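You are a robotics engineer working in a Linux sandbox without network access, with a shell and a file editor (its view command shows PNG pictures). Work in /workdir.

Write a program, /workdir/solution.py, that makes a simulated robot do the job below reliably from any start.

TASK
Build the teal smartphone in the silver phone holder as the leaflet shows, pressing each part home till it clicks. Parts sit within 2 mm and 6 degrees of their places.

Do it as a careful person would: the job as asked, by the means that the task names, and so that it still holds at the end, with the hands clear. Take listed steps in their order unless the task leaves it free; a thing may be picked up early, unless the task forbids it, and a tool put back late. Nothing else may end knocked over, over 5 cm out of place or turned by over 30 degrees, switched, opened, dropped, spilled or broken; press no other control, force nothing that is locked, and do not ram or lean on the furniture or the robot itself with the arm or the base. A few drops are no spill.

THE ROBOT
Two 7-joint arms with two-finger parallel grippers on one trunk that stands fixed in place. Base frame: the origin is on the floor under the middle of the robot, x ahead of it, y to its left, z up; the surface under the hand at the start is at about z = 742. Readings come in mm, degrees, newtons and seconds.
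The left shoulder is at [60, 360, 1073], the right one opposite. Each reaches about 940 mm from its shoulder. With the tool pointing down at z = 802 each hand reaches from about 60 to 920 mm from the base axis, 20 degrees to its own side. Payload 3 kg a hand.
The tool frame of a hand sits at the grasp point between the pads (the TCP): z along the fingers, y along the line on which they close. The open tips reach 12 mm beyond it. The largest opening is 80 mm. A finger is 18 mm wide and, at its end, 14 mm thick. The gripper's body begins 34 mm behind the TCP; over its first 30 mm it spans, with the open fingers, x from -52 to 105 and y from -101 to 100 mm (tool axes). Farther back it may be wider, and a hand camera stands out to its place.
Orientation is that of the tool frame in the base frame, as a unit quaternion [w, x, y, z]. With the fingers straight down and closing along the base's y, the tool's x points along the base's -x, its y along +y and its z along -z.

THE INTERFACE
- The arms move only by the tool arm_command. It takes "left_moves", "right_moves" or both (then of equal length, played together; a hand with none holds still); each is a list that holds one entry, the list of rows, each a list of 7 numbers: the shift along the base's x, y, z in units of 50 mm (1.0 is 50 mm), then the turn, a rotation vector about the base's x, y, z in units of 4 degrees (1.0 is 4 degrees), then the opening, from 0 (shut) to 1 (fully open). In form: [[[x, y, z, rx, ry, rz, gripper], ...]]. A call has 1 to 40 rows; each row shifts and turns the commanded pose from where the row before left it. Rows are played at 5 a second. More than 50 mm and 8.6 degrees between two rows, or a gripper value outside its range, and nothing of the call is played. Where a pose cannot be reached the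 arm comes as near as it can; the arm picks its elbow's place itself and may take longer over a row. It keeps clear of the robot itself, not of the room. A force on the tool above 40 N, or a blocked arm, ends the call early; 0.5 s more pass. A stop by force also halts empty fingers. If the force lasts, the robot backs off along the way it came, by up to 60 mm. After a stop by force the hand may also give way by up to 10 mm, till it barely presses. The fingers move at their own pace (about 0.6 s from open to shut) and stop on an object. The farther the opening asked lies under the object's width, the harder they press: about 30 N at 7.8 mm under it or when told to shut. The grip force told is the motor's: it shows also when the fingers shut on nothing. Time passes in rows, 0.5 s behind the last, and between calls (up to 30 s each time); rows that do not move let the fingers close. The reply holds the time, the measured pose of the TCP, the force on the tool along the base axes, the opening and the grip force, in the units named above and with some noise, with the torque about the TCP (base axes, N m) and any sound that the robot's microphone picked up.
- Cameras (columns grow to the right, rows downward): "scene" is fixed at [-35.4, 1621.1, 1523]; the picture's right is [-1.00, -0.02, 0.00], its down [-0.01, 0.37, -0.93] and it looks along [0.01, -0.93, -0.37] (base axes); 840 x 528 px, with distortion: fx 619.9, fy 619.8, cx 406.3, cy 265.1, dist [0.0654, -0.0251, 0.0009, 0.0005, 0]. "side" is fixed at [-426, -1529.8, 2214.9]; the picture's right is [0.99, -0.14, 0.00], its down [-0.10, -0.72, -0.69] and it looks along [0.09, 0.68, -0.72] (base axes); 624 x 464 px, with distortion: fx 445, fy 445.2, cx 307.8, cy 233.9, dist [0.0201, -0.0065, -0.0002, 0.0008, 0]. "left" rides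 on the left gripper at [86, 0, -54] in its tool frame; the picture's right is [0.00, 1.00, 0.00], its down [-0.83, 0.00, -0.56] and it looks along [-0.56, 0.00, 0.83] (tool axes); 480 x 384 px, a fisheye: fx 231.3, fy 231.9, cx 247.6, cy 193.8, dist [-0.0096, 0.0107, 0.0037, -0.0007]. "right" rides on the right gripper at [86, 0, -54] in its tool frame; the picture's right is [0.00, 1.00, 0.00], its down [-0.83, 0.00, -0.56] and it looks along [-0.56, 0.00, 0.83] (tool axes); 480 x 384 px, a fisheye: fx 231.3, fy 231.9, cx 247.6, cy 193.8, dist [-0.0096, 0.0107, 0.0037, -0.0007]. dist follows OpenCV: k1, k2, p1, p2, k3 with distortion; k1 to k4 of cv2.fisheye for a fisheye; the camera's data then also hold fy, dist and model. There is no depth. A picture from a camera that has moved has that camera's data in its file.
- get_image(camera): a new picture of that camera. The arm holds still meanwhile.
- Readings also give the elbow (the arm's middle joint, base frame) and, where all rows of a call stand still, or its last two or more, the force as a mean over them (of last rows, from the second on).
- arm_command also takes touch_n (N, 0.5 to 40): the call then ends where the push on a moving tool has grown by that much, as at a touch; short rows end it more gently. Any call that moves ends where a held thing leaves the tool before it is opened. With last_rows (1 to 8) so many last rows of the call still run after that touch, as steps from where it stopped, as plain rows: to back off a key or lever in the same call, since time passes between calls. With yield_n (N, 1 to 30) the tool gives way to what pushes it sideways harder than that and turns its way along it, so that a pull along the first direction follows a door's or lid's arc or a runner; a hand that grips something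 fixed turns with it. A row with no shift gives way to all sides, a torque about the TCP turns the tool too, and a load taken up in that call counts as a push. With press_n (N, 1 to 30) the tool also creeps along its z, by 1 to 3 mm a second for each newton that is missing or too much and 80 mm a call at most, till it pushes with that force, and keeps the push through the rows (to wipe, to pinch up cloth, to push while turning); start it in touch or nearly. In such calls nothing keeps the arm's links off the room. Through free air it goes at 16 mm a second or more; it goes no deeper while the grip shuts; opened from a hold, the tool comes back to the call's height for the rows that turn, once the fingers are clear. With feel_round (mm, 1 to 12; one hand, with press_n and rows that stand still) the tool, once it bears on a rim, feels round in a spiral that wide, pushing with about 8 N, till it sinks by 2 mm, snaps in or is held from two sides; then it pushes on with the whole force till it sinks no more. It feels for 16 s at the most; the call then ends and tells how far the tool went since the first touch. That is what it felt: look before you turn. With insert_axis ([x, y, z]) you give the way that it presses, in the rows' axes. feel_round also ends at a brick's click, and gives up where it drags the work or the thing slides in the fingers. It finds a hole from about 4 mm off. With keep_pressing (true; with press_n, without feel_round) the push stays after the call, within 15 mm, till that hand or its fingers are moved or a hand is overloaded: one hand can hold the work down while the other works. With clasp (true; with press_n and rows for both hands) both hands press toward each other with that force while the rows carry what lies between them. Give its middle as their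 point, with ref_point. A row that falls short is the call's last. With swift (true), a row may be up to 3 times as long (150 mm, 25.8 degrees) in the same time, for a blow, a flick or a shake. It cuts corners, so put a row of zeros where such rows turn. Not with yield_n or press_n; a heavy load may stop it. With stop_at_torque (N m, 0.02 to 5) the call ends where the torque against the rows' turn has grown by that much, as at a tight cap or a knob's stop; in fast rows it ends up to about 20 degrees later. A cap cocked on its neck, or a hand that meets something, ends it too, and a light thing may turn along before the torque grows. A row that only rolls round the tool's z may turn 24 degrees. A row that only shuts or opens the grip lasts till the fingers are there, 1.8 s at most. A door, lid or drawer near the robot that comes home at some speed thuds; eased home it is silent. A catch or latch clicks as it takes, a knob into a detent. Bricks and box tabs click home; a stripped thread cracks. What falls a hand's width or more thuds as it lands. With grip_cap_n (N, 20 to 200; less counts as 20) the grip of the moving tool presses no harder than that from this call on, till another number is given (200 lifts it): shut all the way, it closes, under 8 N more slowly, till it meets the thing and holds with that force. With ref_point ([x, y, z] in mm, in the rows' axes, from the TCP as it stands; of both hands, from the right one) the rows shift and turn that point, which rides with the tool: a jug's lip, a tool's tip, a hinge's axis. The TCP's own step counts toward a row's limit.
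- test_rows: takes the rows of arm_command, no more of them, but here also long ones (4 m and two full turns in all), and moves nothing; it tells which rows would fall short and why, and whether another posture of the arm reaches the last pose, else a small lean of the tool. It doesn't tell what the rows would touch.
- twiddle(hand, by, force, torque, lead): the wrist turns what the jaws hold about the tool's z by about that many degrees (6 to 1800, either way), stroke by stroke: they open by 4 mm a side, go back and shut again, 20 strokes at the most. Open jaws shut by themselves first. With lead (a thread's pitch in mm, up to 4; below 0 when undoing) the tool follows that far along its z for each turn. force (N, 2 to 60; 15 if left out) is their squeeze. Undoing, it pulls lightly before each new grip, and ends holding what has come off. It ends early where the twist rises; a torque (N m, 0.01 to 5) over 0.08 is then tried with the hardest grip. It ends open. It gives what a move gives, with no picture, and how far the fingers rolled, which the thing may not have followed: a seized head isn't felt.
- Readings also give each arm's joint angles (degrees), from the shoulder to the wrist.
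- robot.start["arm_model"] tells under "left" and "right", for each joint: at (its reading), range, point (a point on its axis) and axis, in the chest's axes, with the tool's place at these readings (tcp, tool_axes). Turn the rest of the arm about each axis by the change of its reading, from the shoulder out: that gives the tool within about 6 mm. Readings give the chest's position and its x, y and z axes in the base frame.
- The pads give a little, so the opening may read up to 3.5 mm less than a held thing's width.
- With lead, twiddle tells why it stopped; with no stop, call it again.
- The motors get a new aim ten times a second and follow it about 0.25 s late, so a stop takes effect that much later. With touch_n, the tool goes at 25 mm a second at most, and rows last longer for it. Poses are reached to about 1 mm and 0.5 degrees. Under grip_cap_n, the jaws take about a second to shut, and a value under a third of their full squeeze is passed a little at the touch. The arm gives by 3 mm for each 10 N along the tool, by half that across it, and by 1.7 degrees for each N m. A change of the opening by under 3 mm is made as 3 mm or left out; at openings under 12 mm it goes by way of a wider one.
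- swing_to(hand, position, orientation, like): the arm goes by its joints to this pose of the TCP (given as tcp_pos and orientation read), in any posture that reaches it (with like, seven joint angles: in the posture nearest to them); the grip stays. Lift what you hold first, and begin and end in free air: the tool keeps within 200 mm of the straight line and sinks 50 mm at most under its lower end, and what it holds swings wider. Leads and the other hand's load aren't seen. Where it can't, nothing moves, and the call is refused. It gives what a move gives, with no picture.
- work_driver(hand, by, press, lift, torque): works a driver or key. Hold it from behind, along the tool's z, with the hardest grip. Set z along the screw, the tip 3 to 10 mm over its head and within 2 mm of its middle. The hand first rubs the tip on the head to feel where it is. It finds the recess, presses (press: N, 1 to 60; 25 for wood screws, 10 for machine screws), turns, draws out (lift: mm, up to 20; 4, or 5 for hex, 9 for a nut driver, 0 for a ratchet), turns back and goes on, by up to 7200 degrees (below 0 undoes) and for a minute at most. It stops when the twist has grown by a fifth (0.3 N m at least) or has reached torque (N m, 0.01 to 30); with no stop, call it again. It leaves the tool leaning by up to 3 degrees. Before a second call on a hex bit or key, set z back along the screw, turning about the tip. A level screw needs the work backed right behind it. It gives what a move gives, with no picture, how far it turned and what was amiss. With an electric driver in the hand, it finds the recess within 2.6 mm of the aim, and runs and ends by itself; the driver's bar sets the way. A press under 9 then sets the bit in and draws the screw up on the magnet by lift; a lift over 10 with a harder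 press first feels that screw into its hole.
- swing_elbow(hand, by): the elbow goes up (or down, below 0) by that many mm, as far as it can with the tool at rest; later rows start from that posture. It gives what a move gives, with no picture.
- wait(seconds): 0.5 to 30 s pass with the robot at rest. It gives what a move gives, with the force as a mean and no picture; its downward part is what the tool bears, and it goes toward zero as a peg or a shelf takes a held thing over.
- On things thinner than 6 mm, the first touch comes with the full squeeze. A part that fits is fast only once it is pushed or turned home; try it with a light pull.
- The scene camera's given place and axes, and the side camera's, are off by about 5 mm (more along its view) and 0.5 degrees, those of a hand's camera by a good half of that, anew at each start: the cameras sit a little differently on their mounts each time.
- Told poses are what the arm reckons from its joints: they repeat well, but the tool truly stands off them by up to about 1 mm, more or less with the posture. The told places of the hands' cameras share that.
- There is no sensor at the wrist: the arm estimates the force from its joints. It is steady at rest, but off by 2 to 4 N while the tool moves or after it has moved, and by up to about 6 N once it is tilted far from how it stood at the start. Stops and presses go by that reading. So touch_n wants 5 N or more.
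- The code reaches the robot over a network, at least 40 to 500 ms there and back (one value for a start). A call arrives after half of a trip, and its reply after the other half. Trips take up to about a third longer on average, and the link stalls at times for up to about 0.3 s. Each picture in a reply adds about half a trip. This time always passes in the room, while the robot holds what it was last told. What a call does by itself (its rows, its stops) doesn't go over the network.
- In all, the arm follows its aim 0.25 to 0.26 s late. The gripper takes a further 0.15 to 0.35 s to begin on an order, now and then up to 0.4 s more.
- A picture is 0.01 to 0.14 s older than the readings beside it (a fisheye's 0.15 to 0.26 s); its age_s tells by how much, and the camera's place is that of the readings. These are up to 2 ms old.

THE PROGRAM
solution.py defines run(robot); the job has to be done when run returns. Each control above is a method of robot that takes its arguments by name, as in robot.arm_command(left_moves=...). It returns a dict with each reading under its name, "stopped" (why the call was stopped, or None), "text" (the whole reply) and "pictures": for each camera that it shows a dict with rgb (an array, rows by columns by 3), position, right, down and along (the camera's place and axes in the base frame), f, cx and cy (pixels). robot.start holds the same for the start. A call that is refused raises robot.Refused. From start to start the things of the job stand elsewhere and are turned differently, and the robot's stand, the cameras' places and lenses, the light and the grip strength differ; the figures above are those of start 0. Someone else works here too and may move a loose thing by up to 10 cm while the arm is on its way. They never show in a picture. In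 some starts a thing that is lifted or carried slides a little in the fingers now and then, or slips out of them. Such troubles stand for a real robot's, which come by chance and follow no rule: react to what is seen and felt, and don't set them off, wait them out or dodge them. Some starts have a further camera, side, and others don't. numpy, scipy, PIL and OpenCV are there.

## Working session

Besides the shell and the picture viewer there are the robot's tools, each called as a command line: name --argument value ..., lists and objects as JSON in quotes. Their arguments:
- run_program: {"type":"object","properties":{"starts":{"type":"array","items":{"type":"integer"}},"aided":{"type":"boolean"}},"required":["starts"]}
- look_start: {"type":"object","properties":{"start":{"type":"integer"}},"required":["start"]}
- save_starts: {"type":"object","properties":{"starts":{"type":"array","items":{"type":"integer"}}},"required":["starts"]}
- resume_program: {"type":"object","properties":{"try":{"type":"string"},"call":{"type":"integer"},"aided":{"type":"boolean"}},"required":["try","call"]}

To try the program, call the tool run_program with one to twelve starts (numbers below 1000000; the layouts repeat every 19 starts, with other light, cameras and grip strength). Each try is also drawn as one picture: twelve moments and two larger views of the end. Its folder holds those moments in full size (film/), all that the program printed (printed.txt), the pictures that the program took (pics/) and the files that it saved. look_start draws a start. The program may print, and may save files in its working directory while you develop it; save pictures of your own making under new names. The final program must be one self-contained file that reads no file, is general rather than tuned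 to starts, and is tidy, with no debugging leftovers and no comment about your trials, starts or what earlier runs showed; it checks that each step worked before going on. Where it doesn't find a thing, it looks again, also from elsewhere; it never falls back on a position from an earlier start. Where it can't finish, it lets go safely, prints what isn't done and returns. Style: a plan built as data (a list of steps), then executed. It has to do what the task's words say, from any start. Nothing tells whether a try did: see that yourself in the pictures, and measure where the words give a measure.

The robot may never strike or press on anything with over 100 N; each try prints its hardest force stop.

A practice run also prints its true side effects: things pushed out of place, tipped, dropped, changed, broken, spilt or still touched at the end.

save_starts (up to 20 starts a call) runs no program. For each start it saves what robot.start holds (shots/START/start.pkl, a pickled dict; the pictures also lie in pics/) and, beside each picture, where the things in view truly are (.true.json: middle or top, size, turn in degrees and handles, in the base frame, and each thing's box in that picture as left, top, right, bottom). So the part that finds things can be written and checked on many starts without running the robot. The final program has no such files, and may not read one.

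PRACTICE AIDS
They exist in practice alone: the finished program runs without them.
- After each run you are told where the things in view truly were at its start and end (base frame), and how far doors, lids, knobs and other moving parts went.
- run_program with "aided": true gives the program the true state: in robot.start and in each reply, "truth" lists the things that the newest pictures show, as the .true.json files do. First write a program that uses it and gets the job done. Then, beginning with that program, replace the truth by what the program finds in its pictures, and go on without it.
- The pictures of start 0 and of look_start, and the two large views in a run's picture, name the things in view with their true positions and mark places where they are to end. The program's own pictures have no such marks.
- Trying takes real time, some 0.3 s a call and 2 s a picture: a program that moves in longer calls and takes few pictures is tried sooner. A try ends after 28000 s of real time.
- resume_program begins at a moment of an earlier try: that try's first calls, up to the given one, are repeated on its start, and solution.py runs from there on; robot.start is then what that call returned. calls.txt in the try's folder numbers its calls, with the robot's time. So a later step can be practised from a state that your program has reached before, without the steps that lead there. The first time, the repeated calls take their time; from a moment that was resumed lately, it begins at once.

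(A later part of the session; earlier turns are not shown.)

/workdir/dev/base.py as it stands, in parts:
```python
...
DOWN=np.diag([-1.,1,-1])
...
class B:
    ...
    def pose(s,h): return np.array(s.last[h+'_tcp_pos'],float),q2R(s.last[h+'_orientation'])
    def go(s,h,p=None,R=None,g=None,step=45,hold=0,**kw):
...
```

View /workdir/v/a.png

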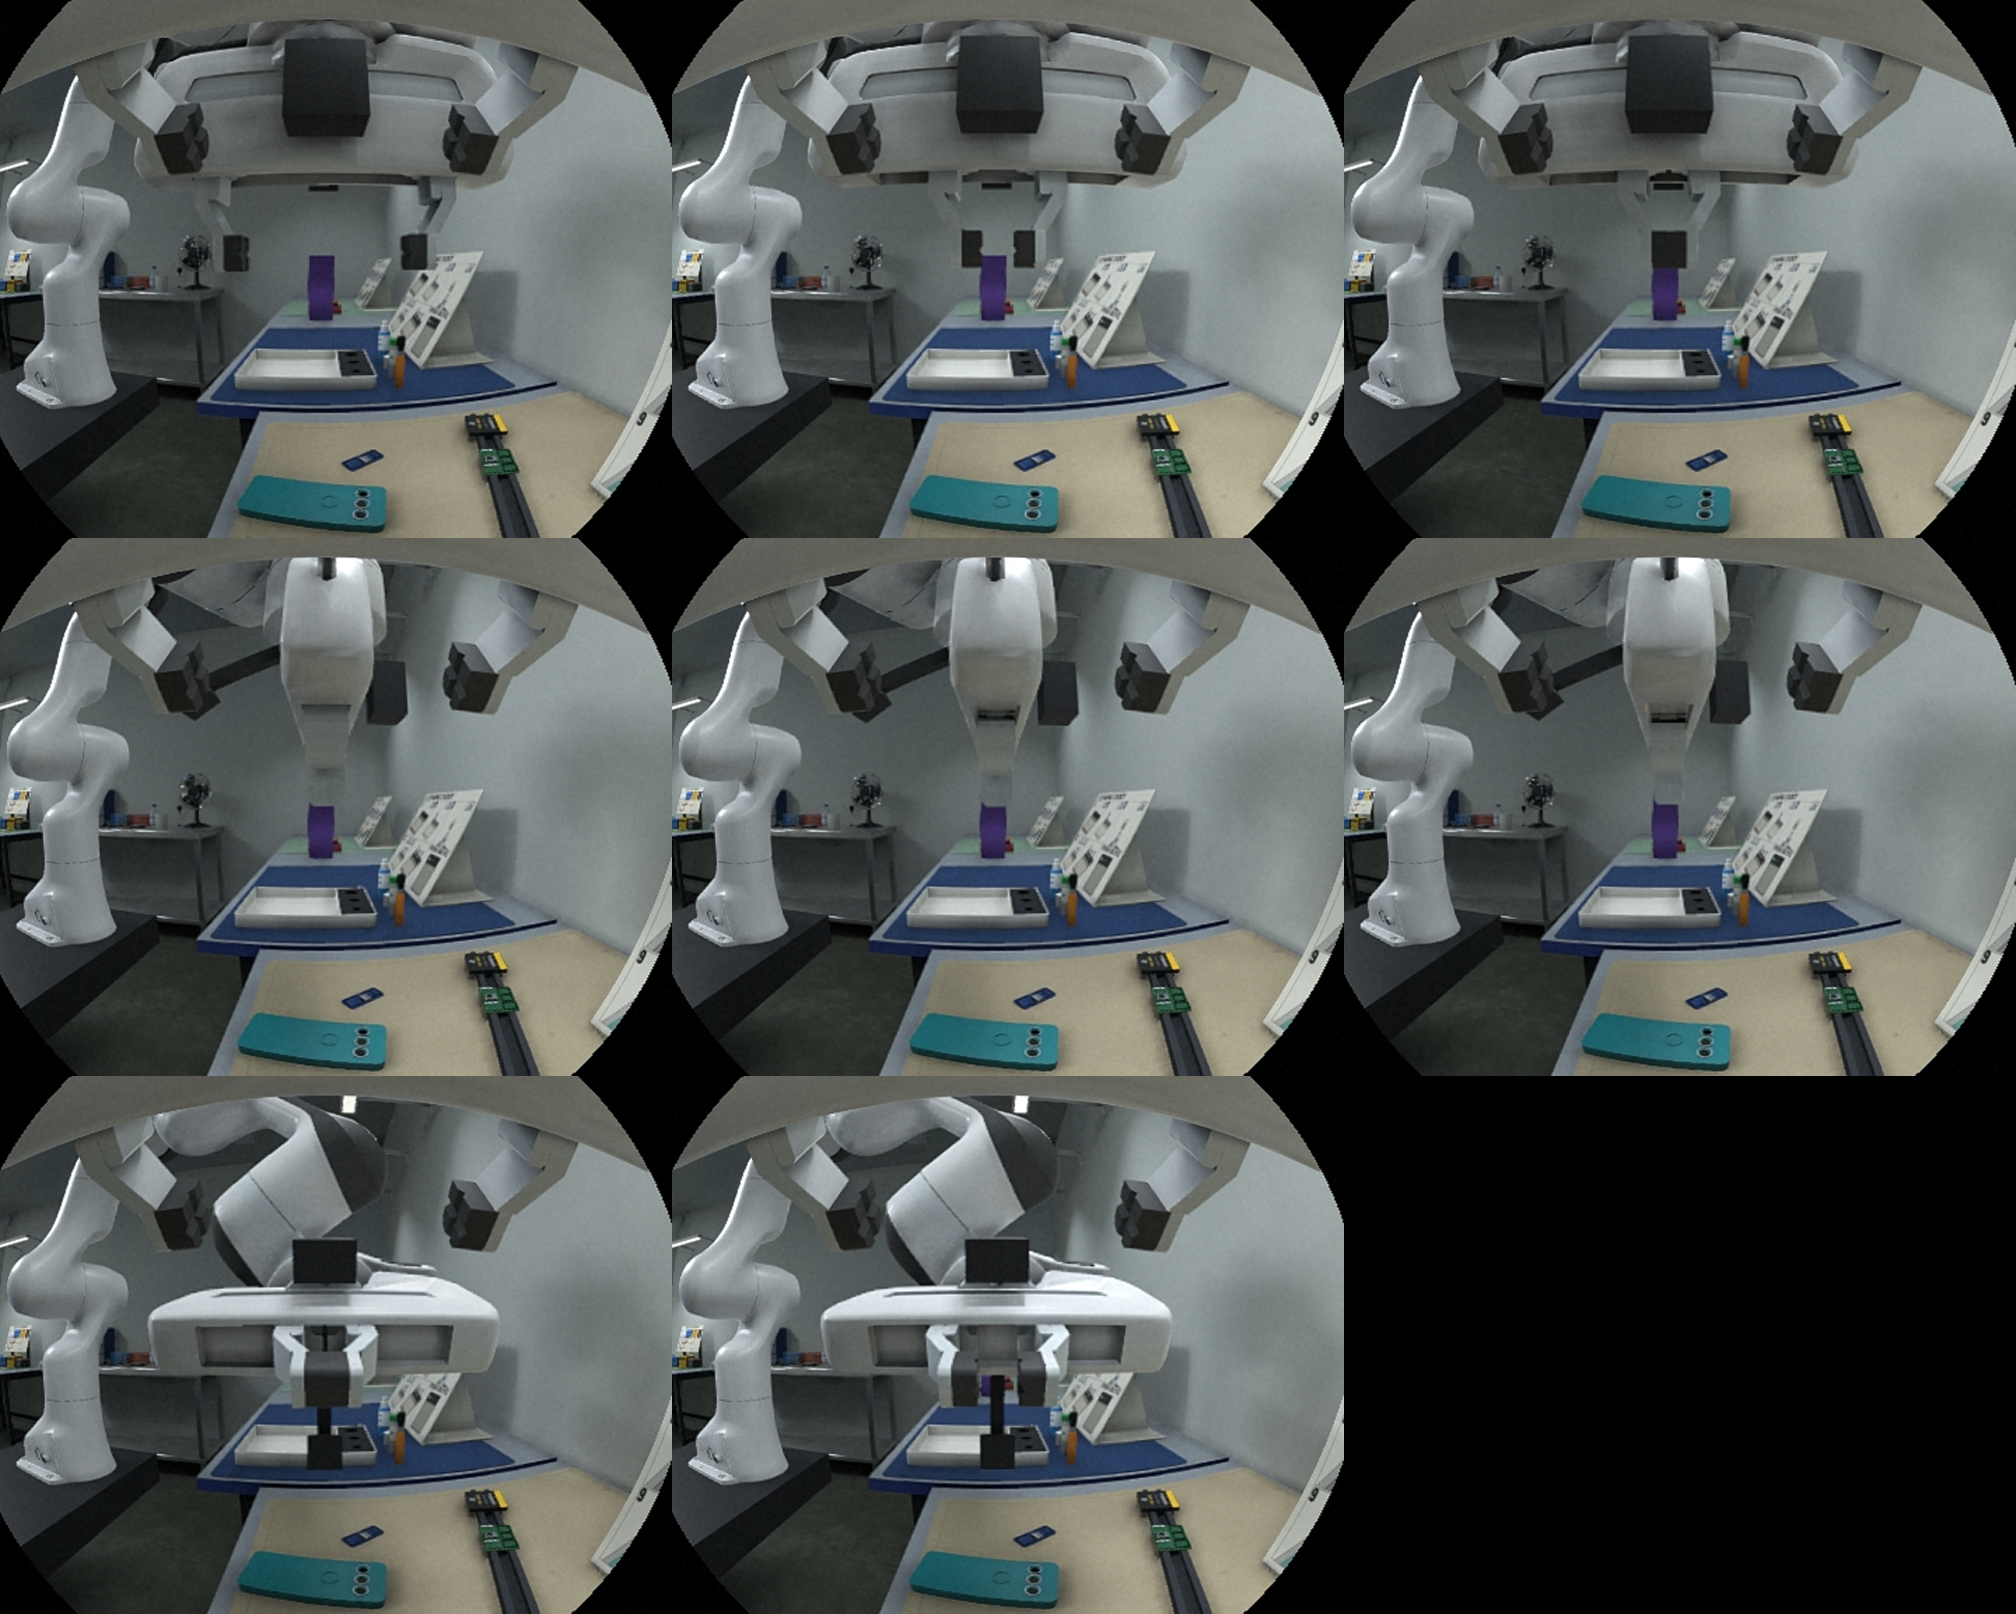

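View /workdir/v/b.png

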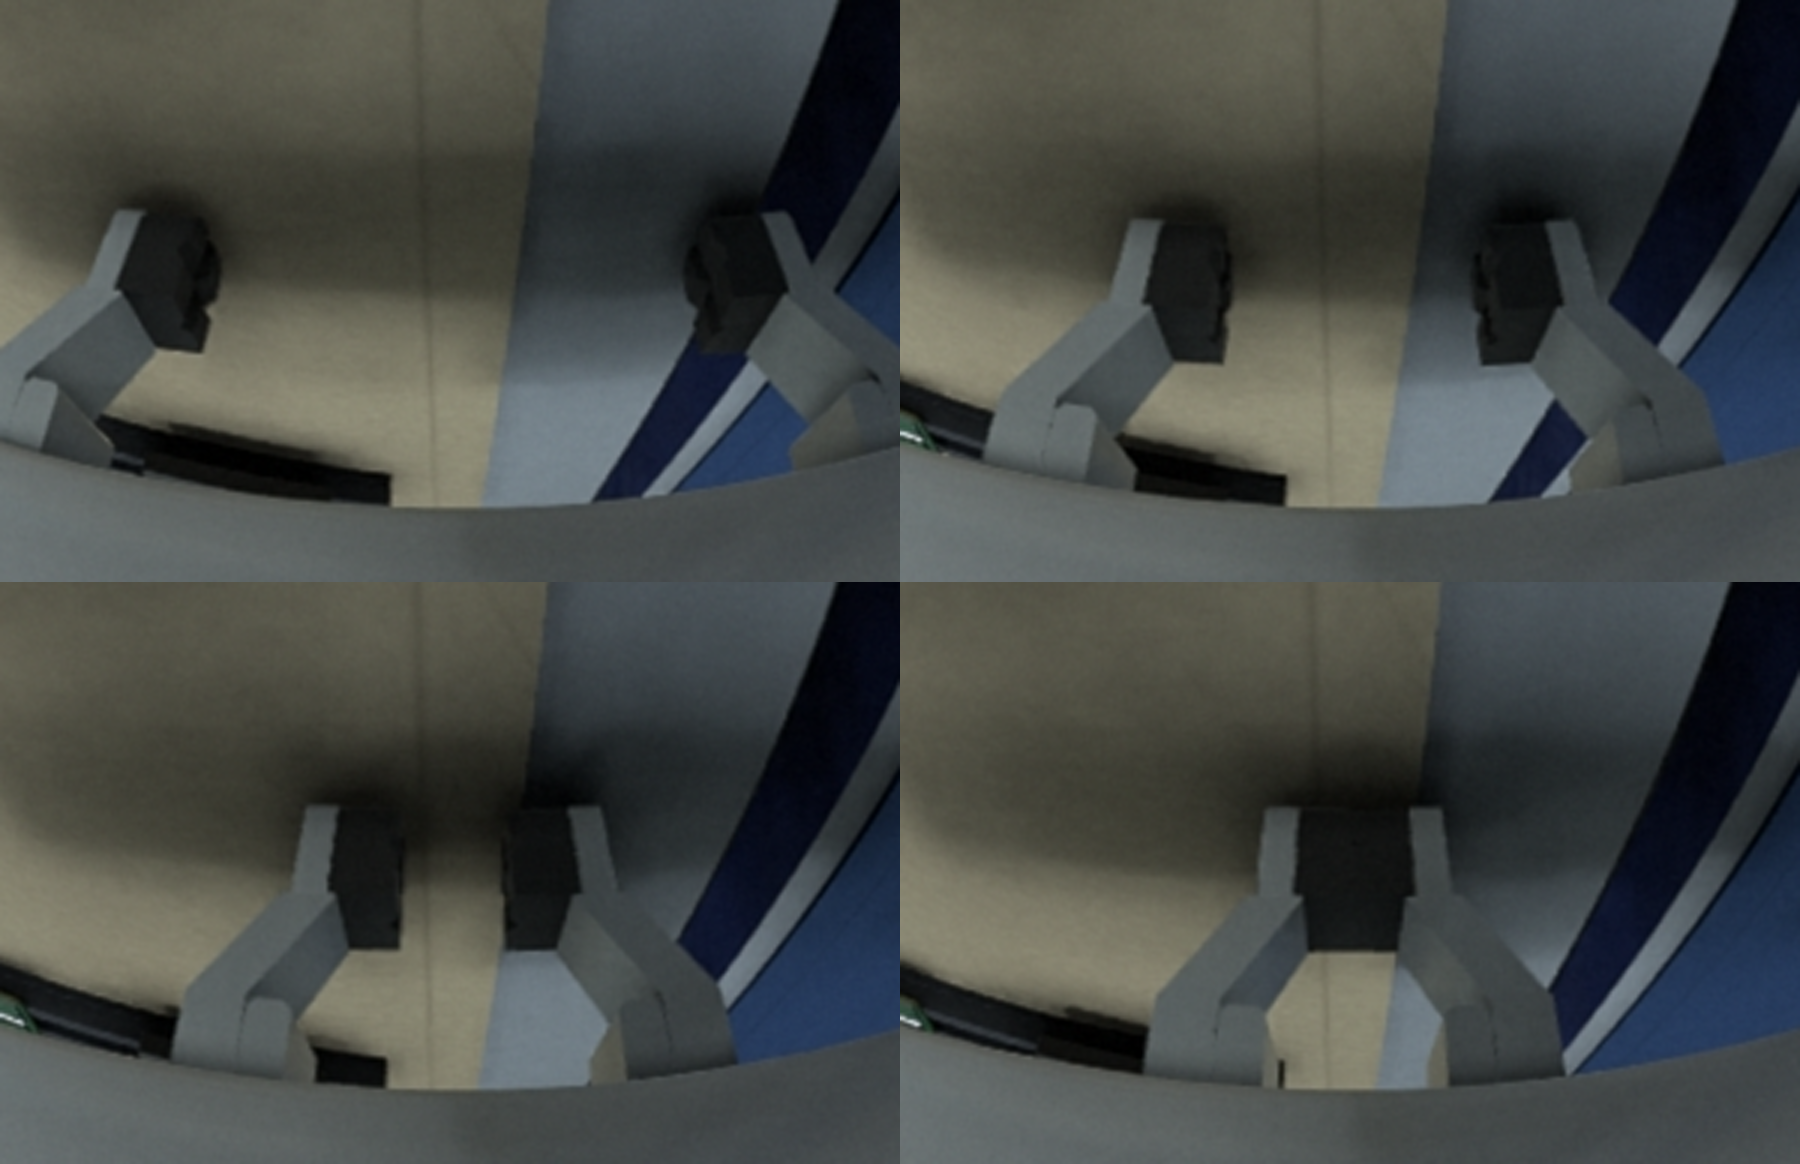

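```bash
cd /workdir; cat > dev/e4.py <<'E'
def run(robot):
    b=B(robot)
    h='right'
    b.go(h,[560,-200,800],DOWN)
    def cmd(rows,**kw):
        b.last=robot.arm_command(right_moves=[[[x/50 for x in r[:3]]+[x/4 for x in r[3:6]]+[1] for r in rows]],**kw)
        p,R=b.pose(h); print(len(rows),rows[0],kw,p,np.degrees(Rot.from_matrix(R@DOWN.T).as_rotvec()).round(2),b.last['clock'],b.last['right_force'],b.last['right_joint angles'])
    Z=[0]*6
    for i in range(3): cmd([Z])
    for i in range(2): cmd([Z]*5)
    for i in range(2): r=robot.wait(seconds=1); print('wait',r['right_tcp_pos'])
    for i in range(8): cmd([[.2,0,0,0,0,0]])
    for i in range(8): cmd([[-.2,0,0,0,0,0]])
    for i in range(8): cmd([[0,.2,0,0,0,0]])
    for i in range(8): cmd([[0,-.2,0,0,0,0]])
    for i in range(6): cmd([[0,0,-.2,0,0,0]])
    for i in range(6): cmd([[0,0,.2,0,0,0]])
    for i in range(3):
        cmd([[0,0,-10,0,0,0]]); cmd([[0,0,10,0,0,0]])
    for i in range(3):
        cmd([[0,0,-1,0,0,0]]*10); cmd([[0,0,1,0,0,0]]*10)
    for i in range(3):
        cmd([[0,0,-1,0,0,0]]*10,touch_n=8); cmd([[0,0,1,0,0,0]]*10)
    for i in range(3):
        cmd([[20,20,0,0,0,0]]*2); cmd([[-20,-20,0,0,0,0]]*2)
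    for i in range(5): cmd([[0,0,0,0,0,.3]])
E
cat dev/base.py dev/e4.py > solution.py
```

```text
(no output)
```

run_program --starts '[0]' --aided true

```text
start 0: the program ran to its end; ended at 105 s after 81 calls; force stops 0; side effects: none; picture: runs/005_start0/film.png
truly, at the start (base frame, mm): phone frame middle [537.0, 46.0, 745.0], turned -97.0 degrees; main board middle [718.0, 179.0, 756.0], turned -106.0 degrees; charging board middle [566.0, 235.0, 745.0], turned 33.0 degrees; processor shield middle [515.0, -375.0, 744.0], turned -106.0 degrees; radio shield middle [669.0, -393.0, 744.0], turned -179.0 degrees; earpiece middle [647.0, -242.0, 745.0], turned 136.0 degrees; main camera middle [757.0, -155.0, 745.0], turned 26.0 degrees; wide camera middle [555.0, -247.0, 745.0], turned -16.0 degrees; zoom camera middle [609.0, -263.0, 745.0], turned -68.0 degrees; loudspeaker middle [467.0, -417.0, 745.0], turned -18.0 degrees; vibration unit middle [531.0, -307.0, 744.0], turned -51.0 degrees; headphone port middle [477.0, -24.0, 745.0], turned 63.0 degrees; slim battery middle [743.0, 265.0, 756.0], turned -106.0 degrees; back cover middle [508.0, 150.0, 748.0], turned -100.0 degrees; lens cap middle [511.0, -189.0, 744.0], turned -142.0 degrees; lens cap middle [556.0, -383.0, 744.0], turned 98.0 degrees
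truly, at the end (base frame, mm): phone frame middle [537.0, 46.0, 745.0], turned -97.0 degrees; main board middle [718.0, 179.0, 756.0], turned -106.0 degrees; charging board middle [566.0, 235.0, 745.0], turned 33.0 degrees; processor shield middle [515.0, -375.0, 744.0], turned -106.0 degrees; radio shield middle [669.0, -393.0, 744.0], turned -179.0 degrees; earpiece middle [647.0, -242.0, 745.0], turned 136.0 degrees; main camera middle [757.0, -155.0, 745.0], turned 26.0 degrees; wide camera middle [555.0, -247.0, 745.0], turned -16.0 degrees; zoom camera middle [609.0, -263.0, 745.0], turned -68.0 degrees; loudspeaker middle [467.0, -417.0, 745.0], turned -18.0 degrees; vibration unit middle [531.0, -307.0, 744.0], turned -51.0 degrees; headphone port middle [477.0, -24.0, 745.0], turned 63.0 degrees; slim battery middle [743.0, 265.0, 756.0], turned -106.0 degrees; back cover middle [508.0, 150.0, 748.0], turned -100.0 degrees; lens cap middle [511.0, -189.0, 744.0], turned -142.0 degrees; lens cap middle [556.0, -383.0, 744.0], turned 98.0 degrees
2]
10 [0, 0, -1, 0, 0, 0] {} [ 560.1 -200.2  789.9] [0. 0. 0.] 73.7 [1.1, 0.2, -1.1] [12.7, 26.3, 4.4, 131.2, -5.1, 22.6, 21.3]
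10 [0, 0, 1, 0, 0, 0] {} [ 559.7 -200.1  799.8] [0. 0. 0.] 76.4 [1.2, 0.9, -0.4] [12.5, 24.8, 4.6, 131.6, -4.9, 23.7, 21.2]
10 [0, 0, -1, 0, 0, 0] {'touch_n': 8} [ 560.1 -199.8  790.4] [0. 0. 0.] 79.2 [1.9, 0.5, -0.3] [12.7, 26.2, 4.4, 131.2, -5.1, 22.6, 21.3]
10 [0, 0, 1, 0, 0, 0] {} [ 560.1 -200.1  800.2] [0. 0. 0.] 82.0 [1.8, 0.3, -2.0] [12.5, 24.8, 4.6, 131.6, -4.8, 23.7, 21.2]
10 [0, 0, -1, 0, 0, 0] {'touch_n': 8} [ 560.1 -200.3  790.2] [0. 0. 0.] 84.7 [1.3, 0.3, 0.2] [12.7, 26.3, 4.4, 131.2, -5.1, 22.7, 21.3]
10 [0, 0, 1, 0, 0, 0] {} [ 560.  -200.3  800.2] [0. 0. 0.] 87.5 [1.0, -0.3, -1.3] [12.5, 24.7, 4.6, 131.7, -4.8, 23.7, 21.1]
10 [0, 0, -1, 0, 0, 0] {'touch_n': 8} [ 559.9 -200.6  790. ] [0. 0. 0.] 90.3 [1.7, -0.9, -0.9] [12.7, 26.3, 4.4, 131.3, -5.1, 22.6, 21.3]
10 [0, 0, 1, 0, 0, 0] {} [ 560.  -200.3  800.3] [0. 0. 0.] 93.0 [1.6, 0.6, -1.5] [12.6, 24.8, 4.6, 131.6, -4.8, 23.7, 21.1]
2 [20, 20, 0, 0, 0, 0] {} [ 600.2 -160.8  799.8] [-0.11  0.11  0.  ] 94.2 [-0.1, 0.4, 0.6] [15.3, 30.5, 4.7, 120.8, -5.0, 29.0, 23.8]
2 [-20, -20, 0, 0, 0, 0] {} [ 559.8 -200.2  800.1] [ 0.11 -0.23  0.  ] 95.3 [1.7, 0.0, -1.8] [12.6, 24.7, 4.6, 131.8, -4.7, 23.4, 21.0]
2 [20, 20, 0, 0, 0, 0] {} [ 599.5 -160.2  799.6] [-0.11  0.11  0.  ] 96.5 [0.5, -0.3, -0.9] [15.4, 30.5, 4.6, 120.9, -5.0, 28.9, 23.8]
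2 [-20, -20, 0, 0, 0, 0] {} [ 559.8 -200.6  800. ] [ 0.11 -0.23  0.  ] 97.7 [2.0, 0.5, -0.6] [12.6, 24.7, 4.5, 131.8, -4.6, 23.4, 20.9]
2 [20, 20, 0, 0, 0, 0] {} [ 600.1 -160.2  799.6] [-0.11  0.11  0.  ] 98.8 [0.9, -0.9, -1.1] [15.4, 30.5, 4.6, 120.8, -4.9, 29.0, 23.7]
2 [-20, -20, 0, 0, 0, 0] {} [ 560.2 -200.1  800.4] [ 0.11 -0.23  0.11] 100.0 [1.1, 0.0, -1.2] [12.7, 24.7, 4.5, 131.7, -4.6, 23.5, 20.9]
1 [0, 0, 0, 0, 0, 0.3] {} [ 560.1 -200.3  800.3] [0. 0. 0.] 100.9 [1.0, 0.1, -0.9] [12.7, 24.8, 4.4, 131.6, -4.6, 23.8, 21.0]
1 [0, 0, 0, 0, 0, 0.3] {} [ 560.2 -200.3  800.3] [0.   0.   0.46] 101.9 [1.1, 0.2, -1.2] [12.6, 24.8, 4.5, 131.5, -4.7, 23.8, 20.5]
1 [0, 0, 0, 0, 0, 0.3] {} [ 560.2 -200.3  800.3] [0.   0.   1.03] 102.9 [1.2, 0.6, -1.8] [12.5, 24.8, 4.6, 131.5, -4.8, 23.8, 20.1]
1 [0, 0, 0, 0, 0, 0.3] {} [ 560.2 -200.3  800.3] [0.   0.   1.03] 103.8 [1.3, 0.4, -1.7] [12.5, 24.8, 4.6, 131.5, -4.8, 23.8, 20.1]
1 [0, 0, 0, 0, 0, 0.3] {} [ 560.2 -200.3  800.3] [0.  0.  1.6] 104.8 [1.4, 0.1, -1.3] [12.4, 24.8, 4.7, 131.5, -4.9, 23.8, 19.7]
```

```bash
cd /workdir; cat runs/005_start0/printed.txt
```

```text
right go [ 560. -200.  800.] err [-0.1  0.   0.2] [-0.11  0.    0.  ] None [] 1.9 [1.7, -0.6, -0.8] 79.9
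1 [0, 0, 0, 0, 0, 0] {} [ 560.1 -199.9  799.9] [0.   0.   0.11] 2.9 [1.4, -0.4, -0.6] [12.4, 24.8, 4.7, 131.6, -5.0, 23.7, 21.2]
1 [0, 0, 0, 0, 0, 0] {} [ 560.1 -199.9  799.9] [0.   0.   0.11] 3.8 [1.4, -0.2, -0.7] [12.4, 24.8, 4.7, 131.6, -5.0, 23.7, 21.2]
1 [0, 0, 0, 0, 0, 0] {} [ 560.1 -199.9  799.9] [0.   0.   0.11] 4.8 [1.5, -0.4, -0.5] [12.4, 24.8, 4.7, 131.6, -5.0, 23.7, 21.2]
5 [0, 0, 0, 0, 0, 0] {} [ 560.1 -199.9  799.9] [0.   0.   0.11] 6.5 [1.7, -0.2, -0.6] [12.4, 24.8, 4.7, 131.6, -5.0, 23.7, 21.2]
5 [0, 0, 0, 0, 0, 0] {} [ 560.1 -199.9  799.9] [0.   0.   0.11] 8.3 [1.6, -0.3, -0.5] [12.4, 24.8, 4.7, 131.6, -5.0, 23.7, 21.2]
wait [560.1, -199.9, 799.9]
wait [560.1, -199.9, 799.9]
1 [0.2, 0, 0, 0, 0, 0] {} [ 560.1 -199.9  799.9] [0.   0.   0.11] 12.8 [1.6, -0.1, -0.6] [12.4, 24.8, 4.7, 131.6, -5.0, 23.7, 21.2]
1 [0.2, 0, 0, 0, 0, 0] {} [ 560.1 -199.9  799.9] [0.   0.   0.11] 13.7 [1.5, -0.3, -0.6] [12.4, 24.8, 4.7, 131.6, -5.0, 23.7, 21.2]
1 [0.2, 0, 0, 0, 0, 0] {} [ 560.1 -199.9  799.9] [0.   0.   0.11] 14.7 [1.5, -0.3, -0.6] [12.4, 24.8, 4.7, 131.6, -5.0, 23.7, 21.2]
1 [0.2, 0, 0, 0, 0, 0] {} [ 561.1 -200.2  799.9] [0. 0. 0.] 15.7 [0.9, -0.1, -0.4] [12.4, 24.9, 4.7, 131.4, -5.0, 23.8, 21.2]
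1 [0.2, 0, 0, 0, 0, 0] {} [ 561.2 -200.1  800. ] [0. 0. 0.] 16.6 [1.0, -0.1, -0.4] [12.4, 24.9, 4.7, 131.4, -5.0, 23.8, 21.2]
1 [0.2, 0, 0, 0, 0, 0] {} [ 561.2 -200.1  800. ] [0. 0. 0.] 17.6 [1.1, 0.0, -0.4] [12.4, 24.9, 4.7, 131.4, -5.0, 23.8, 21.2]
1 [0.2, 0, 0, 0, 0, 0] {} [ 561.2 -200.1  800. ] [0. 0. 0.] 18.5 [0.7, -0.1, -0.4] [12.4, 24.9, 4.7, 131.4, -5.0, 23.8, 21.2]
1 [0.2, 0, 0, 0, 0, 0] {} [ 561.2 -200.1  800. ] [0. 0. 0.] 19.5 [1.0, 0.1, -0.4] [12.4, 24.9, 4.7, 131.4, -5.0, 23.8, 21.2]
1 [-0.2, 0, 0, 0, 0, 0] {} [ 561.2 -200.1  800. ] [0. 0. 0.] 20.5 [0.8, -0.1, -0.3] [12.4, 24.9, 4.7, 131.4, -5.0, 23.8, 21.2]
1 [-0.2, 0, 0, 0, 0, 0] {} [ 561.2 -200.1  800. ] [0. 0. 0.] 21.4 [1.0, 0.0, -0.4] [12.4, 24.9, 4.7, 131.4, -5.0, 23.8, 21.2]
1 [-0.2, 0, 0, 0, 0, 0] {} [ 561.2 -200.1  800. ] [0. 0. 0.] 22.4 [1.0, 0.0, -0.4] [12.4, 24.9, 4.7, 131.4, -5.0, 23.8, 21.2]
1 [-0.2, 0, 0, 0, 0, 0] {} [ 561.2 -200.1  800. ] [0. 0. 0.] 23.4 [0.9, 0.0, -0.4] [12.4, 24.9, 4.7, 131.4, -5.0, 23.8, 21.2]
1 [-0.2, 0, 0, 0, 0, 0] {} [ 561.1 -200.1  800. ] [0. 0. 0.] 24.3 [0.8, 0.2, -0.4] [12.4, 24.9, 4.7, 131.4, -5.0, 23.8, 21.2]
1 [-0.2, 0, 0, 0, 0, 0] {} [ 560.1 -200.   800. ] [ 0.   -0.11  0.  ] 25.3 [0.7, -0.8, -0.6] [12.4, 24.8, 4.7, 131.6, -5.0, 23.7, 21.2]
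1 [-0.2, 0, 0, 0, 0, 0] {} [ 560.1 -200.   799.9] [0. 0. 0.] 26.3 [0.5, -0.7, -0.3] [12.4, 24.8, 4.7, 131.6, -5.0, 23.7, 21.2]
1 [-0.2, 0, 0, 0, 0, 0] {} [ 560.1 -200.   799.9] [0. 0. 0.] 27.2 [0.8, -0.7, -0.5] [12.4, 24.8, 4.7, 131.6, -5.0, 23.7, 21.2]
1 [0, 0.2, 0, 0, 0, 0] {} [ 560.1 -200.   799.9] [0. 0. 0.] 28.2 [0.6, -0.8, -0.4] [12.4, 24.8, 4.7, 131.6, -5.0, 23.7, 21.2]
1 [0, 0.2, 0, 0, 0, 0] {} [ 560.1 -200.   799.9] [0. 0. 0.] 29.1 [0.6, -0.6, -0.7] [12.4, 24.8, 4.7, 131.6, -5.0, 23.7, 21.2]
1 [0, 0.2, 0, 0, 0, 0] {} [ 560.1 -200.   799.9] [0. 0. 0.] 30.1 [0.6, -0.7, -0.5] [12.4, 24.8, 4.7, 131.6, -5.0, 23.7, 21.2]
1 [0, 0.2, 0, 0, 0, 0] {} [ 560.1 -200.   799.9] [0. 0. 0.] 31.1 [0.6, -0.5, -0.5] [12.4, 24.8, 4.7, 131.6, -5.0, 23.7, 21.2]
1 [0, 0.2, 0, 0, 0, 0] {} [ 560.  -199.3  800.1] [0. 0. 0.] 32.0 [0.5, -0.6, -0.7] [12.5, 24.9, 4.7, 131.5, -5.0, 23.8, 21.3]
1 [0, 0.2, 0, 0, 0, 0] {} [ 560.  -199.3  800.1] [0. 0. 0.] 33.0 [0.6, -0.5, -0.6] [12.5, 24.9, 4.7, 131.5, -5.0, 23.8, 21.3]
1 [0, 0.2, 0, 0, 0, 0] {} [ 560.  -199.3  800.1] [0. 0. 0.] 33.9 [0.4, -0.6, -0.7] [12.5, 24.9, 4.7, 131.5, -5.0, 23.8, 21.3]
1 [0, 0.2, 0, 0, 0, 0] {} [ 560.  -199.3  800.1] [0. 0. 0.] 34.9 [0.8, -0.7, -0.7] [12.5, 24.9, 4.7, 131.5, -5.0, 23.8, 21.3]
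1 [0, -0.2, 0, 0, 0, 0] {} [ 560.  -199.3  800.1] [0. 0. 0.] 35.9 [0.5, -0.8, -0.7] [12.5, 24.9, 4.7, 131.5, -5.0, 23.8, 21.3]
1 [0, -0.2, 0, 0, 0, 0] {} [ 560.  -199.3  800.1] [0. 0. 0.] 36.8 [0.7, -0.7, -0.8] [12.5, 24.9, 4.7, 131.5, -5.0, 23.8, 21.3]
1 [0, -0.2, 0, 0, 0, 0] {} [ 560.  -199.3  800.1] [0. 0. 0.] 37.8 [0.6, -0.7, -0.8] [12.5, 24.9, 4.7, 131.5, -5.0, 23.8, 21.3]
1 [0, -0.2, 0, 0, 0, 0] {} [ 560.  -199.3  800.1] [0. 0. 0.] 38.7 [0.6, -0.7, -0.9] [12.5, 24.9, 4.7, 131.5, -5.0, 23.8, 21.3]
1 [0, -0.2, 0, 0, 0, 0] {} [ 560.  -199.3  800.1] [0. 0. 0.] 39.7 [0.6, -0.6, -0.8] [12.5, 24.9, 4.7, 131.5, -5.0, 23.8, 21.3]
1 [0, -0.2, 0, 0, 0, 0] {} [ 560.1 -200.2  799.8] [0. 0. 0.] 40.6 [0.6, -0.2, -1.0] [12.4, 24.8, 4.7, 131.6, -5.0, 23.7, 21.2]
1 [0, -0.2, 0, 0, 0, 0] {} [ 560.1 -200.1  799.8] [0. 0. 0.] 41.6 [0.7, -0.2, -0.9] [12.4, 24.8, 4.7, 131.6, -5.0, 23.7, 21.2]
1 [0, -0.2, 0, 0, 0, 0] {} [ 560.1 -200.1  799.8] [0. 0. 0.] 42.6 [0.7, -0.1, -0.8] [12.4, 24.8, 4.7, 131.6, -5.0, 23.7, 21.2]
1 [0, 0, -0.2, 0, 0, 0] {} [ 560.1 -200.1  799.8] [0. 0. 0.] 43.5 [0.6, 0.1, -1.0] [12.4, 24.8, 4.7, 131.6, -5.0, 23.7, 21.2]
1 [0, 0, -0.2, 0, 0, 0] {} [ 560.1 -200.1  799.8] [0. 0. 0.] 44.5 [0.6, 0.0, -0.9] [12.4, 24.8, 4.7, 131.6, -5.0, 23.7, 21.2]
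1 [0, 0, -0.2, 0, 0, 0] {} [ 560.1 -200.1  799.8] [0. 0. 0.] 45.5 [0.8, -0.1, -1.0] [12.4, 24.8, 4.7, 131.6, -5.0, 23.7, 21.2]
1 [0, 0, -0.2, 0, 0, 0] {} [ 560.  -200.   799.1] [0. 0. 0.] 46.4 [0.8, 0.3, -0.6] [12.4, 25.0, 4.7, 131.5, -5.0, 23.6, 21.3]
1 [0, 0, -0.2, 0, 0, 0] {} [ 560.1 -200.   799.3] [0. 0. 0.] 47.4 [0.8, 0.6, -0.4] [12.4, 25.0, 4.7, 131.5, -5.0, 23.6, 21.2]
1 [0, 0, -0.2, 0, 0, 0] {} [ 560.1 -200.   799.2] [0. 0. 0.] 48.3 [0.9, 0.2, -0.4] [12.4, 25.0, 4.7, 131.5, -5.0, 23.6, 21.3]
1 [0, 0, 0.2, 0, 0, 0] {} [ 560.1 -200.   799.2] [0. 0. 0.] 49.3 [0.8, 0.5, -0.6] [12.4, 25.0, 4.7, 131.5, -5.0, 23.6, 21.3]
1 [0, 0, 0.2, 0, 0, 0] {} [ 560.1 -200.   799.2] [0. 0. 0.] 50.2 [0.9, 0.5, -0.5] [12.4, 25.0, 4.7, 131.5, -5.0, 23.6, 21.2]
1 [0, 0, 0.2, 0, 0, 0] {} [ 560.1 -200.   799.2] [0. 0. 0.] 51.2 [0.9, 0.4, -0.5] [12.4, 25.0, 4.7, 131.5, -5.0, 23.6, 21.3]
1 [0, 0, 0.2, 0, 0, 0] {} [ 560.1 -200.2  800.2] [0. 0. 0.] 52.1 [0.7, -0.4, -0.5] [12.4, 24.8, 4.7, 131.6, -5.0, 23.7, 21.2]
1 [0, 0, 0.2, 0, 0, 0] {} [ 560.  -200.2  800.1] [0. 0. 0.] 53.1 [0.9, 0.0, -0.6] [12.4, 24.8, 4.7, 131.6, -5.0, 23.7, 21.2]
1 [0, 0, 0.2, 0, 0, 0] {} [ 560.1 -200.2  800.1] [0. 0. 0.] 54.1 [1.0, -0.2, -0.4] [12.4, 24.8, 4.7, 131.6, -5.0, 23.7, 21.2]
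1 [0, 0, -10, 0, 0, 0] {} [ 560.2 -200.1  790.2] [0. 0. 0.] 55.0 [0.6, -0.5, -0.2] [12.6, 26.3, 4.5, 131.2, -5.2, 22.6, 21.4]
1 [0, 0, 10, 0, 0, 0] {} [ 559.9 -200.2  799.4] [0. 0. 0.] 56.0 [1.4, -0.5, -2.1] [12.4, 24.9, 4.7, 131.6, -5.0, 23.6, 21.2]
1 [0, 0, -10, 0, 0, 0] {} [ 560.1 -200.   790. ] [0. 0. 0.] 56.9 [0.8, 0.2, -0.6] [12.6, 26.3, 4.5, 131.2, -5.2, 22.6, 21.4]
1 [0, 0, 10, 0, 0, 0] {} [ 560.  -200.2  800.2] [0. 0. 0.] 57.9 [0.9, 1.0, -2.0] [12.4, 24.8, 4.7, 131.6, -4.9, 23.7, 21.2]
1 [0, 0, -10, 0, 0, 0] {} [ 560.4 -199.9  790.5] [0. 0. 0.] 58.9 [-0.2, 0.0, -0.3] [12.6, 26.3, 4.5, 131.2, -5.2, 22.7, 21.4]
1 [0, 0, 10, 0, 0, 0] {} [ 559.4 -200.3  799.7] [ 0.   -0.11  0.  ] 59.8 [1.1, -0.3, -0.4] [12.5, 24.8, 4.7, 131.7, -4.9, 23.6, 21.2]
10 [0, 0, -1, 0, 0, 0] {} [ 560.  -199.8  790.3] [0. 0. 0.] 62.6 [0.4, -0.2, -0.1] [12.7, 26.3, 4.5, 131.3, -5.2, 22.6, 21.4]
10 [0, 0, 1, 0, 0, 0] {} [ 559.9 -200.   800.1] [0. 0. 0.] 65.4 [1.4, 0.1, -1.8] [12.5, 24.8, 4.7, 131.6, -4.9, 23.7, 21.2]
10 [0, 0, -1, 0, 0, 0] {} [ 560.  -199.9  790.2] [0. 0. 0.] 68.2 [0.9, -0.6, -0.1] [12.7, 26.3, 4.4, 131.2, -5.1, 22.6, 21.4]
10 [0, 0, 1, 0, 0, 0] {} [ 560.2 -200.   800.4] [0. 0. 0.] 70.9 [1.8, 0.5, -1.5] [12.5, 24.8, 4.7, 131.6, -4.9, 23.8, 21.2]
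10 [0, 0, -1, 0, 0, 0] {} [ 560.1 -200.2  789.9] [0. 0. 0.] 73.7 [1.1, 0.2, -1.1] [12.7, 26.3, 4.4, 131.2, -5.1, 22.6, 21.3]
10 [0, 0, 1, 0, 0, 0] {} [ 559.7 -200.1  799.8] [0. 0. 0.] 76.4 [1.2, 0.9, -0.4] [12.5, 24.8, 4.6, 131.6, -4.9, 23.7, 21.2]
10 [0, 0, -1, 0, 0, 0] {'touch_n': 8} [ 560.1 -199.8  790.4] [0. 0. 0.] 79.2 [1.9, 0.5, -0.3] [12.7, 26.2, 4.4, 131.2, -5.1, 22.6, 21.3]
10 [0, 0, 1, 0, 0, 0] {} [ 560.1 -200.1  800.2] [0. 0. 0.] 82.0 [1.8, 0.3, -2.0] [12.5, 24.8, 4.6, 131.6, -4.8, 23.7, 21.2]
10 [0, 0, -1, 0, 0, 0] {'touch_n': 8} [ 560.1 -200.3  790.2] [0. 0. 0.] 84.7 [1.3, 0.3, 0.2] [12.7, 26.3, 4.4, 131.2, -5.1, 22.7, 21.3]
10 [0, 0, 1, 0, 0, 0] {} [ 560.  -200.3  800.2] [0. 0. 0.] 87.5 [1.0, -0.3, -1.3] [12.5, 24.7, 4.6, 131.7, -4.8, 23.7, 21.1]
10 [0, 0, -1, 0, 0, 0] {'touch_n': 8} [ 559.9 -200.6  790. ] [0. 0. 0.] 90.3 [1.7, -0.9, -0.9] [12.7, 26.3, 4.4, 131.3, -5.1, 22.6, 21.3]
10 [0, 0, 1, 0, 0, 0] {} [ 560.  -200.3  800.3] [0. 0. 0.] 93.0 [1.6, 0.6, -1.5] [12.6, 24.8, 4.6, 131.6, -4.8, 23.7, 21.1]
2 [20, 20, 0, 0, 0, 0] {} [ 600.2 -160.8  799.8] [-0.11  0.11  0.  ] 94.2 [-0.1, 0.4, 0.6] [15.3, 30.5, 4.7, 120.8, -5.0, 29.0, 23.8]
2 [-20, -20, 0, 0, 0, 0] {} [ 559.8 -200.2  800.1] [ 0.11 -0.23  0.  ] 95.3 [1.7, 0.0, -1.8] [12.6, 24.7, 4.6, 131.8, -4.7, 23.4, 21.0]
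2 [20, 20, 0, 0, 0, 0] {} [ 599.5 -160.2  799.6] [-0.11  0.11  0.  ] 96.5 [0.5, -0.3, -0.9] [15.4, 30.5, 4.6, 120.9, -5.0, 28.9, 23.8]
2 [-20, -20, 0, 0, 0, 0] {} [ 559.8 -200.6  800. ] [ 0.11 -0.23  0.  ] 97.7 [2.0, 0.5, -0.6] [12.6, 24.7, 4.5, 131.8, -4.6, 23.4, 20.9]
2 [20, 20, 0, 0, 0, 0] {} [ 600.1 -160.2  799.6] [-0.11  0.11  0.  ] 98.8 [0.9, -0.9, -1.1] [15.4, 30.5, 4.6, 120.8, -4.9, 29.0, 23.7]
2 [-20, -20, 0, 0, 0, 0] {} [ 560.2 -200.1  800.4] [ 0.11 -0.23  0.11] 100.0 [1.1, 0.0, -1.2] [12.7, 24.7, 4.5, 131.7, -4.6, 23.5, 20.9]
1 [0, 0, 0, 0, 0, 0.3] {} [ 560.1 -200.3  800.3] [0. 0. 0.] 100.9 [1.0, 0.1, -0.9] [12.7, 24.8, 4.4, 131.6, -4.6, 23.8, 21.0]
1 [0, 0, 0, 0, 0, 0.3] {} [ 560.2 -200.3  800.3] [0.   0.   0.46] 101.9 [1.1, 0.2, -1.2] [12.6, 24.8, 4.5, 131.5, -4.7, 23.8, 20.5]
1 [0, 0, 0, 0, 0, 0.3] {} [ 560.2 -200.3  800.3] [0.   0.   1.03] 102.9 [1.2, 0.6, -1.8] [12.5, 24.8, 4.6, 131.5, -4.8, 23.8, 20.1]
1 [0, 0, 0, 0, 0, 0.3] {} [ 560.2 -200.3  800.3] [0.   0.   1.03] 103.8 [1.3, 0.4, -1.7] [12.5, 24.8, 4.6, 131.5, -4.8, 23.8, 20.1]
1 [0, 0, 0, 0, 0, 0.3] {} [ 560.2 -200.3  800.3] [0.  0.  1.6] 104.8 [1.4, 0.1, -1.3] [12.4, 24.8, 4.7, 131.5, -4.9, 23.8, 19.7]
```

```bash
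cd /workdir; cat > dev/base.py <<'E'
import numpy as np, cv2, json, pickle, time
from scipy.spatial.transform import Rotation as Rot
DOWN=np.diag([-1.,1,-1])
def q2R(q): return Rot.from_quat([q[1],q[2],q[3],q[0]]).as_matrix()
def Rz(d): return Rot.from_euler('z',d,degrees=True).as_matrix()
def Ry(d): return Rot.from_euler('y',d,degrees=True).as_matrix()
def Rx(d): return Rot.from_euler('x',d,degrees=True).as_matrix()
CAM=np.array([86.,0,-54])
class B:
    def __init__(s,robot):
        s.r=robot; s.last=robot.start; s.g={h:min(1,robot.start[h+'_grip_width']/80) for h in('left','right')}; s.log=[]
        for h in s.g:
            if robot.start[h+'_finger_force']>5: s.g[h]=0
        s.cmd={h:s.pose(h) for h in s.g}
    def pose(s,h): return np.array(s.last[h+'_tcp_pos'],float),q2R(s.last[h+'_orientation'])
    def go(s,h,p=None,R=None,g=None,step=45,hold=0,quiet=False,**kw):
        p0,R0=s.cmd[h]
        p=p0 if p is None else np.array(p,float); R=R0 if R is None else R
        if g is not None: s.g[h]=g
        rv=np.degrees(Rot.from_matrix(R@R0.T).as_rotvec())
        n=max(1,int(np.ceil(np.linalg.norm(p-p0)/step)),int(np.ceil(np.linalg.norm(rv)/8)))
        rows=[list((p-p0)/n/50)+list(rv/n/4)+[s.g[h]]]*n+[[0]*6+[s.g[h]]]*hold
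        s.last=s.r.arm_command(**{h+'_moves':[[[float(x) for x in r] for r in rows]]},**kw)
        p1,R1=s.pose(h); s.cmd[h]=(p,R)
        if s.last['stopped'] or np.linalg.norm(p1-p)>3 or 'press_n' in kw: s.cmd[h]=(p1,R1)
        extra=s.last['text'].split('chest axes')[-1].split('\n')[1:]
        if not quiet or extra: print(h,'go',p.round(1),'at',p1,np.degrees(Rot.from_matrix(R1@R.T).as_rotvec()).round(1),s.last['clock'],'F',s.last[h+'_force'],'w',s.last[h+'_grip_width'],s.last[h+'_finger_force'],extra)
        return s.last
    def img(s,h,tag=''):
        r=s.r.get_image(camera=h); c=dict(r['pictures'][h]); c['tag']=tag; c['hand']=h; c['tcp']=s.pose(h); c['w']=s.last[h+'_grip_width']; c['truth']=r.get('truth'); s.log.append(c); return c
    def save(s): pickle.dump(s.log,open('log.pkl','wb'))
E
cat > dev/e5.py <<'E'
def run(robot):
    b=B(robot)
    def shots(h,name,p,yaws,dist=125,tilt=0):
        p=np.array(p,float)
        for y in yaws:
            R=Rz(y)@Ry(tilt)@DOWN
            c=p-R@np.array([-.564,0,.826])*dist
            b.go(h,c-R@CAM,R,hold=1,quiet=True); b.img(h,name)
    b.go('right',[500,-420,950])
    b.go('left',[600,200,850])
    shots('left','bat',(743,265,759),(0,-60,-120),112)
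    shots('left','main',(718,179,759),(-120,-60,0,60),108)
    shots('left','chg',(566,235,746),(60,0,-60,-120,-180),108)
    shots('left','chg',(566,235,746),(-180,),125,34)
    shots('left','cover',(530,150,754),(-180,),135,34)
    shots('left','cover',(520,150,754),(-180,-120,-60,0,60),115)
    shots('left','frame',(560,46,747),(60,0,-60,-120),115)
    shots('left','frame',(510,46,747),(-180,-90,0),115)
    shots('left','hold',(633,-62,752),(0,-45,-90),150)
    b.go('left',[500,300,900],DOWN)
    b.go('right',[600,-100,850])
    shots('right','hold',(633,-62,752),(-45,0,45,90,135),150)
    shots('right','hold',(690,-62,752),(90,45,0),115)
    shots('right','hold',(580,-62,752),(0,45,90,135),115)
    for n,p in (('port',(477,-24,745)),('cap',(511,-189,745)),('wide',(555,-247,745)),('zoom',(609,-263,745)),('ear',(647,-242,745)),('mcam',(757,-155,745)),('fp',(652,-357,745)),('radio',(669,-393,745)),('vib',(531,-307,745)),('proc',(515,-375,745)),('spk',(467,-470,745))):
        shots('right',n,p,(-20,30,80) if n=='mcam' else (-30,50,130),105)
    b.save()
E
cat dev/base.py dev/e5.py > solution.py
```

```text
(no output)
```

run_program --starts '[0]' --aided true

```text
start 0: the program ran to its end; ended at 251 s after 152 calls; force stops 0; side effects: none; picture: runs/006_start0/film.png
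truly, at the start (base frame, mm): phone frame middle [537.0, 46.0, 745.0], turned -97.0 degrees; main board middle [718.0, 179.0, 756.0], turned -106.0 degrees; charging board middle [566.0, 235.0, 745.0], turned 33.0 degrees; processor shield middle [515.0, -375.0, 744.0], turned -106.0 degrees; radio shield middle [669.0, -393.0, 744.0], turned -179.0 degrees; earpiece middle [647.0, -242.0, 745.0], turned 136.0 degrees; main camera middle [757.0, -155.0, 745.0], turned 26.0 degrees; wide camera middle [555.0, -247.0, 745.0], turned -16.0 degrees; zoom camera middle [609.0, -263.0, 745.0], turned -68.0 degrees; loudspeaker middle [467.0, -417.0, 745.0], turned -18.0 degrees; vibration unit middle [531.0, -307.0, 744.0], turned -51.0 degrees; headphone port middle [477.0, -24.0, 745.0], turned 63.0 degrees; slim battery middle [743.0, 265.0, 756.0], turned -106.0 degrees; back cover middle [508.0, 150.0, 748.0], turned -100.0 degrees; lens cap middle [511.0, -189.0, 744.0], turned -142.0 degrees; lens cap middle [556.0, -383.0, 744.0], turned 98.0 degrees
truly, at the end (base frame, mm): phone frame middle [537.0, 46.0, 745.0], turned -97.0 degrees; main board middle [718.0, 179.0, 756.0], turned -106.0 degrees; charging board middle [566.0, 235.0, 745.0], turned 33.0 degrees; processor shield middle [515.0, -375.0, 744.0], turned -106.0 degrees; radio shield middle [669.0, -393.0, 744.0], turned -179.0 degrees; earpiece middle [647.0, -242.0, 745.0], turned 136.0 degrees; main camera middle [757.0, -155.0, 745.0], turned 26.0 degrees; wide camera middle [555.0, -247.0, 745.0], turned -16.0 degrees; zoom camera middle [609.0, -263.0, 745.0], turned -68.0 degrees; loudspeaker middle [467.0, -417.0, 745.0], turned -18.0 degrees; vibration unit middle [531.0, -307.0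, 744.0], turned -51.0 degrees; headphone port middle [491.0, -115.0, 745.0], turned 80.0 degrees; slim battery middle [743.0, 265.0, 756.0], turned -106.0 degrees; back cover middle [508.0, 150.0, 748.0], turned -100.0 degrees; lens cap middle [556.0, -383.0, 744.0], turned 98.0 degrees; lens cap middle [688.0, -3.0, 744.0], turned 85.0 degrees
right go [ 500. -420.  950.] at [ 499.3 -419.8  950. ] [ 0.1 -0.1  0.1] 1.5 F [2.3, 0.0, -1.0] w 79.9 0.0 []
left go [600. 200. 850.] at [600.4 199.4 850.8] [-0.1 -0.  -0. ] 3.5 F [0.3, -0.4, -1.5] w 79.9 0.1 []
left go [500. 300. 900.] at [499.  299.3 900.2] [ 0.  -0.2  0. ] 86.8 F [1.6, 1.3, -0.6] w 79.9 0.0 []
right go [ 600. -100.  850.] at [ 599.3 -100.1  850. ] [-0.2  0.1  0. ] 89.2 F [1.0, -0.6, -1.4] w 79.9 0.0 []
```

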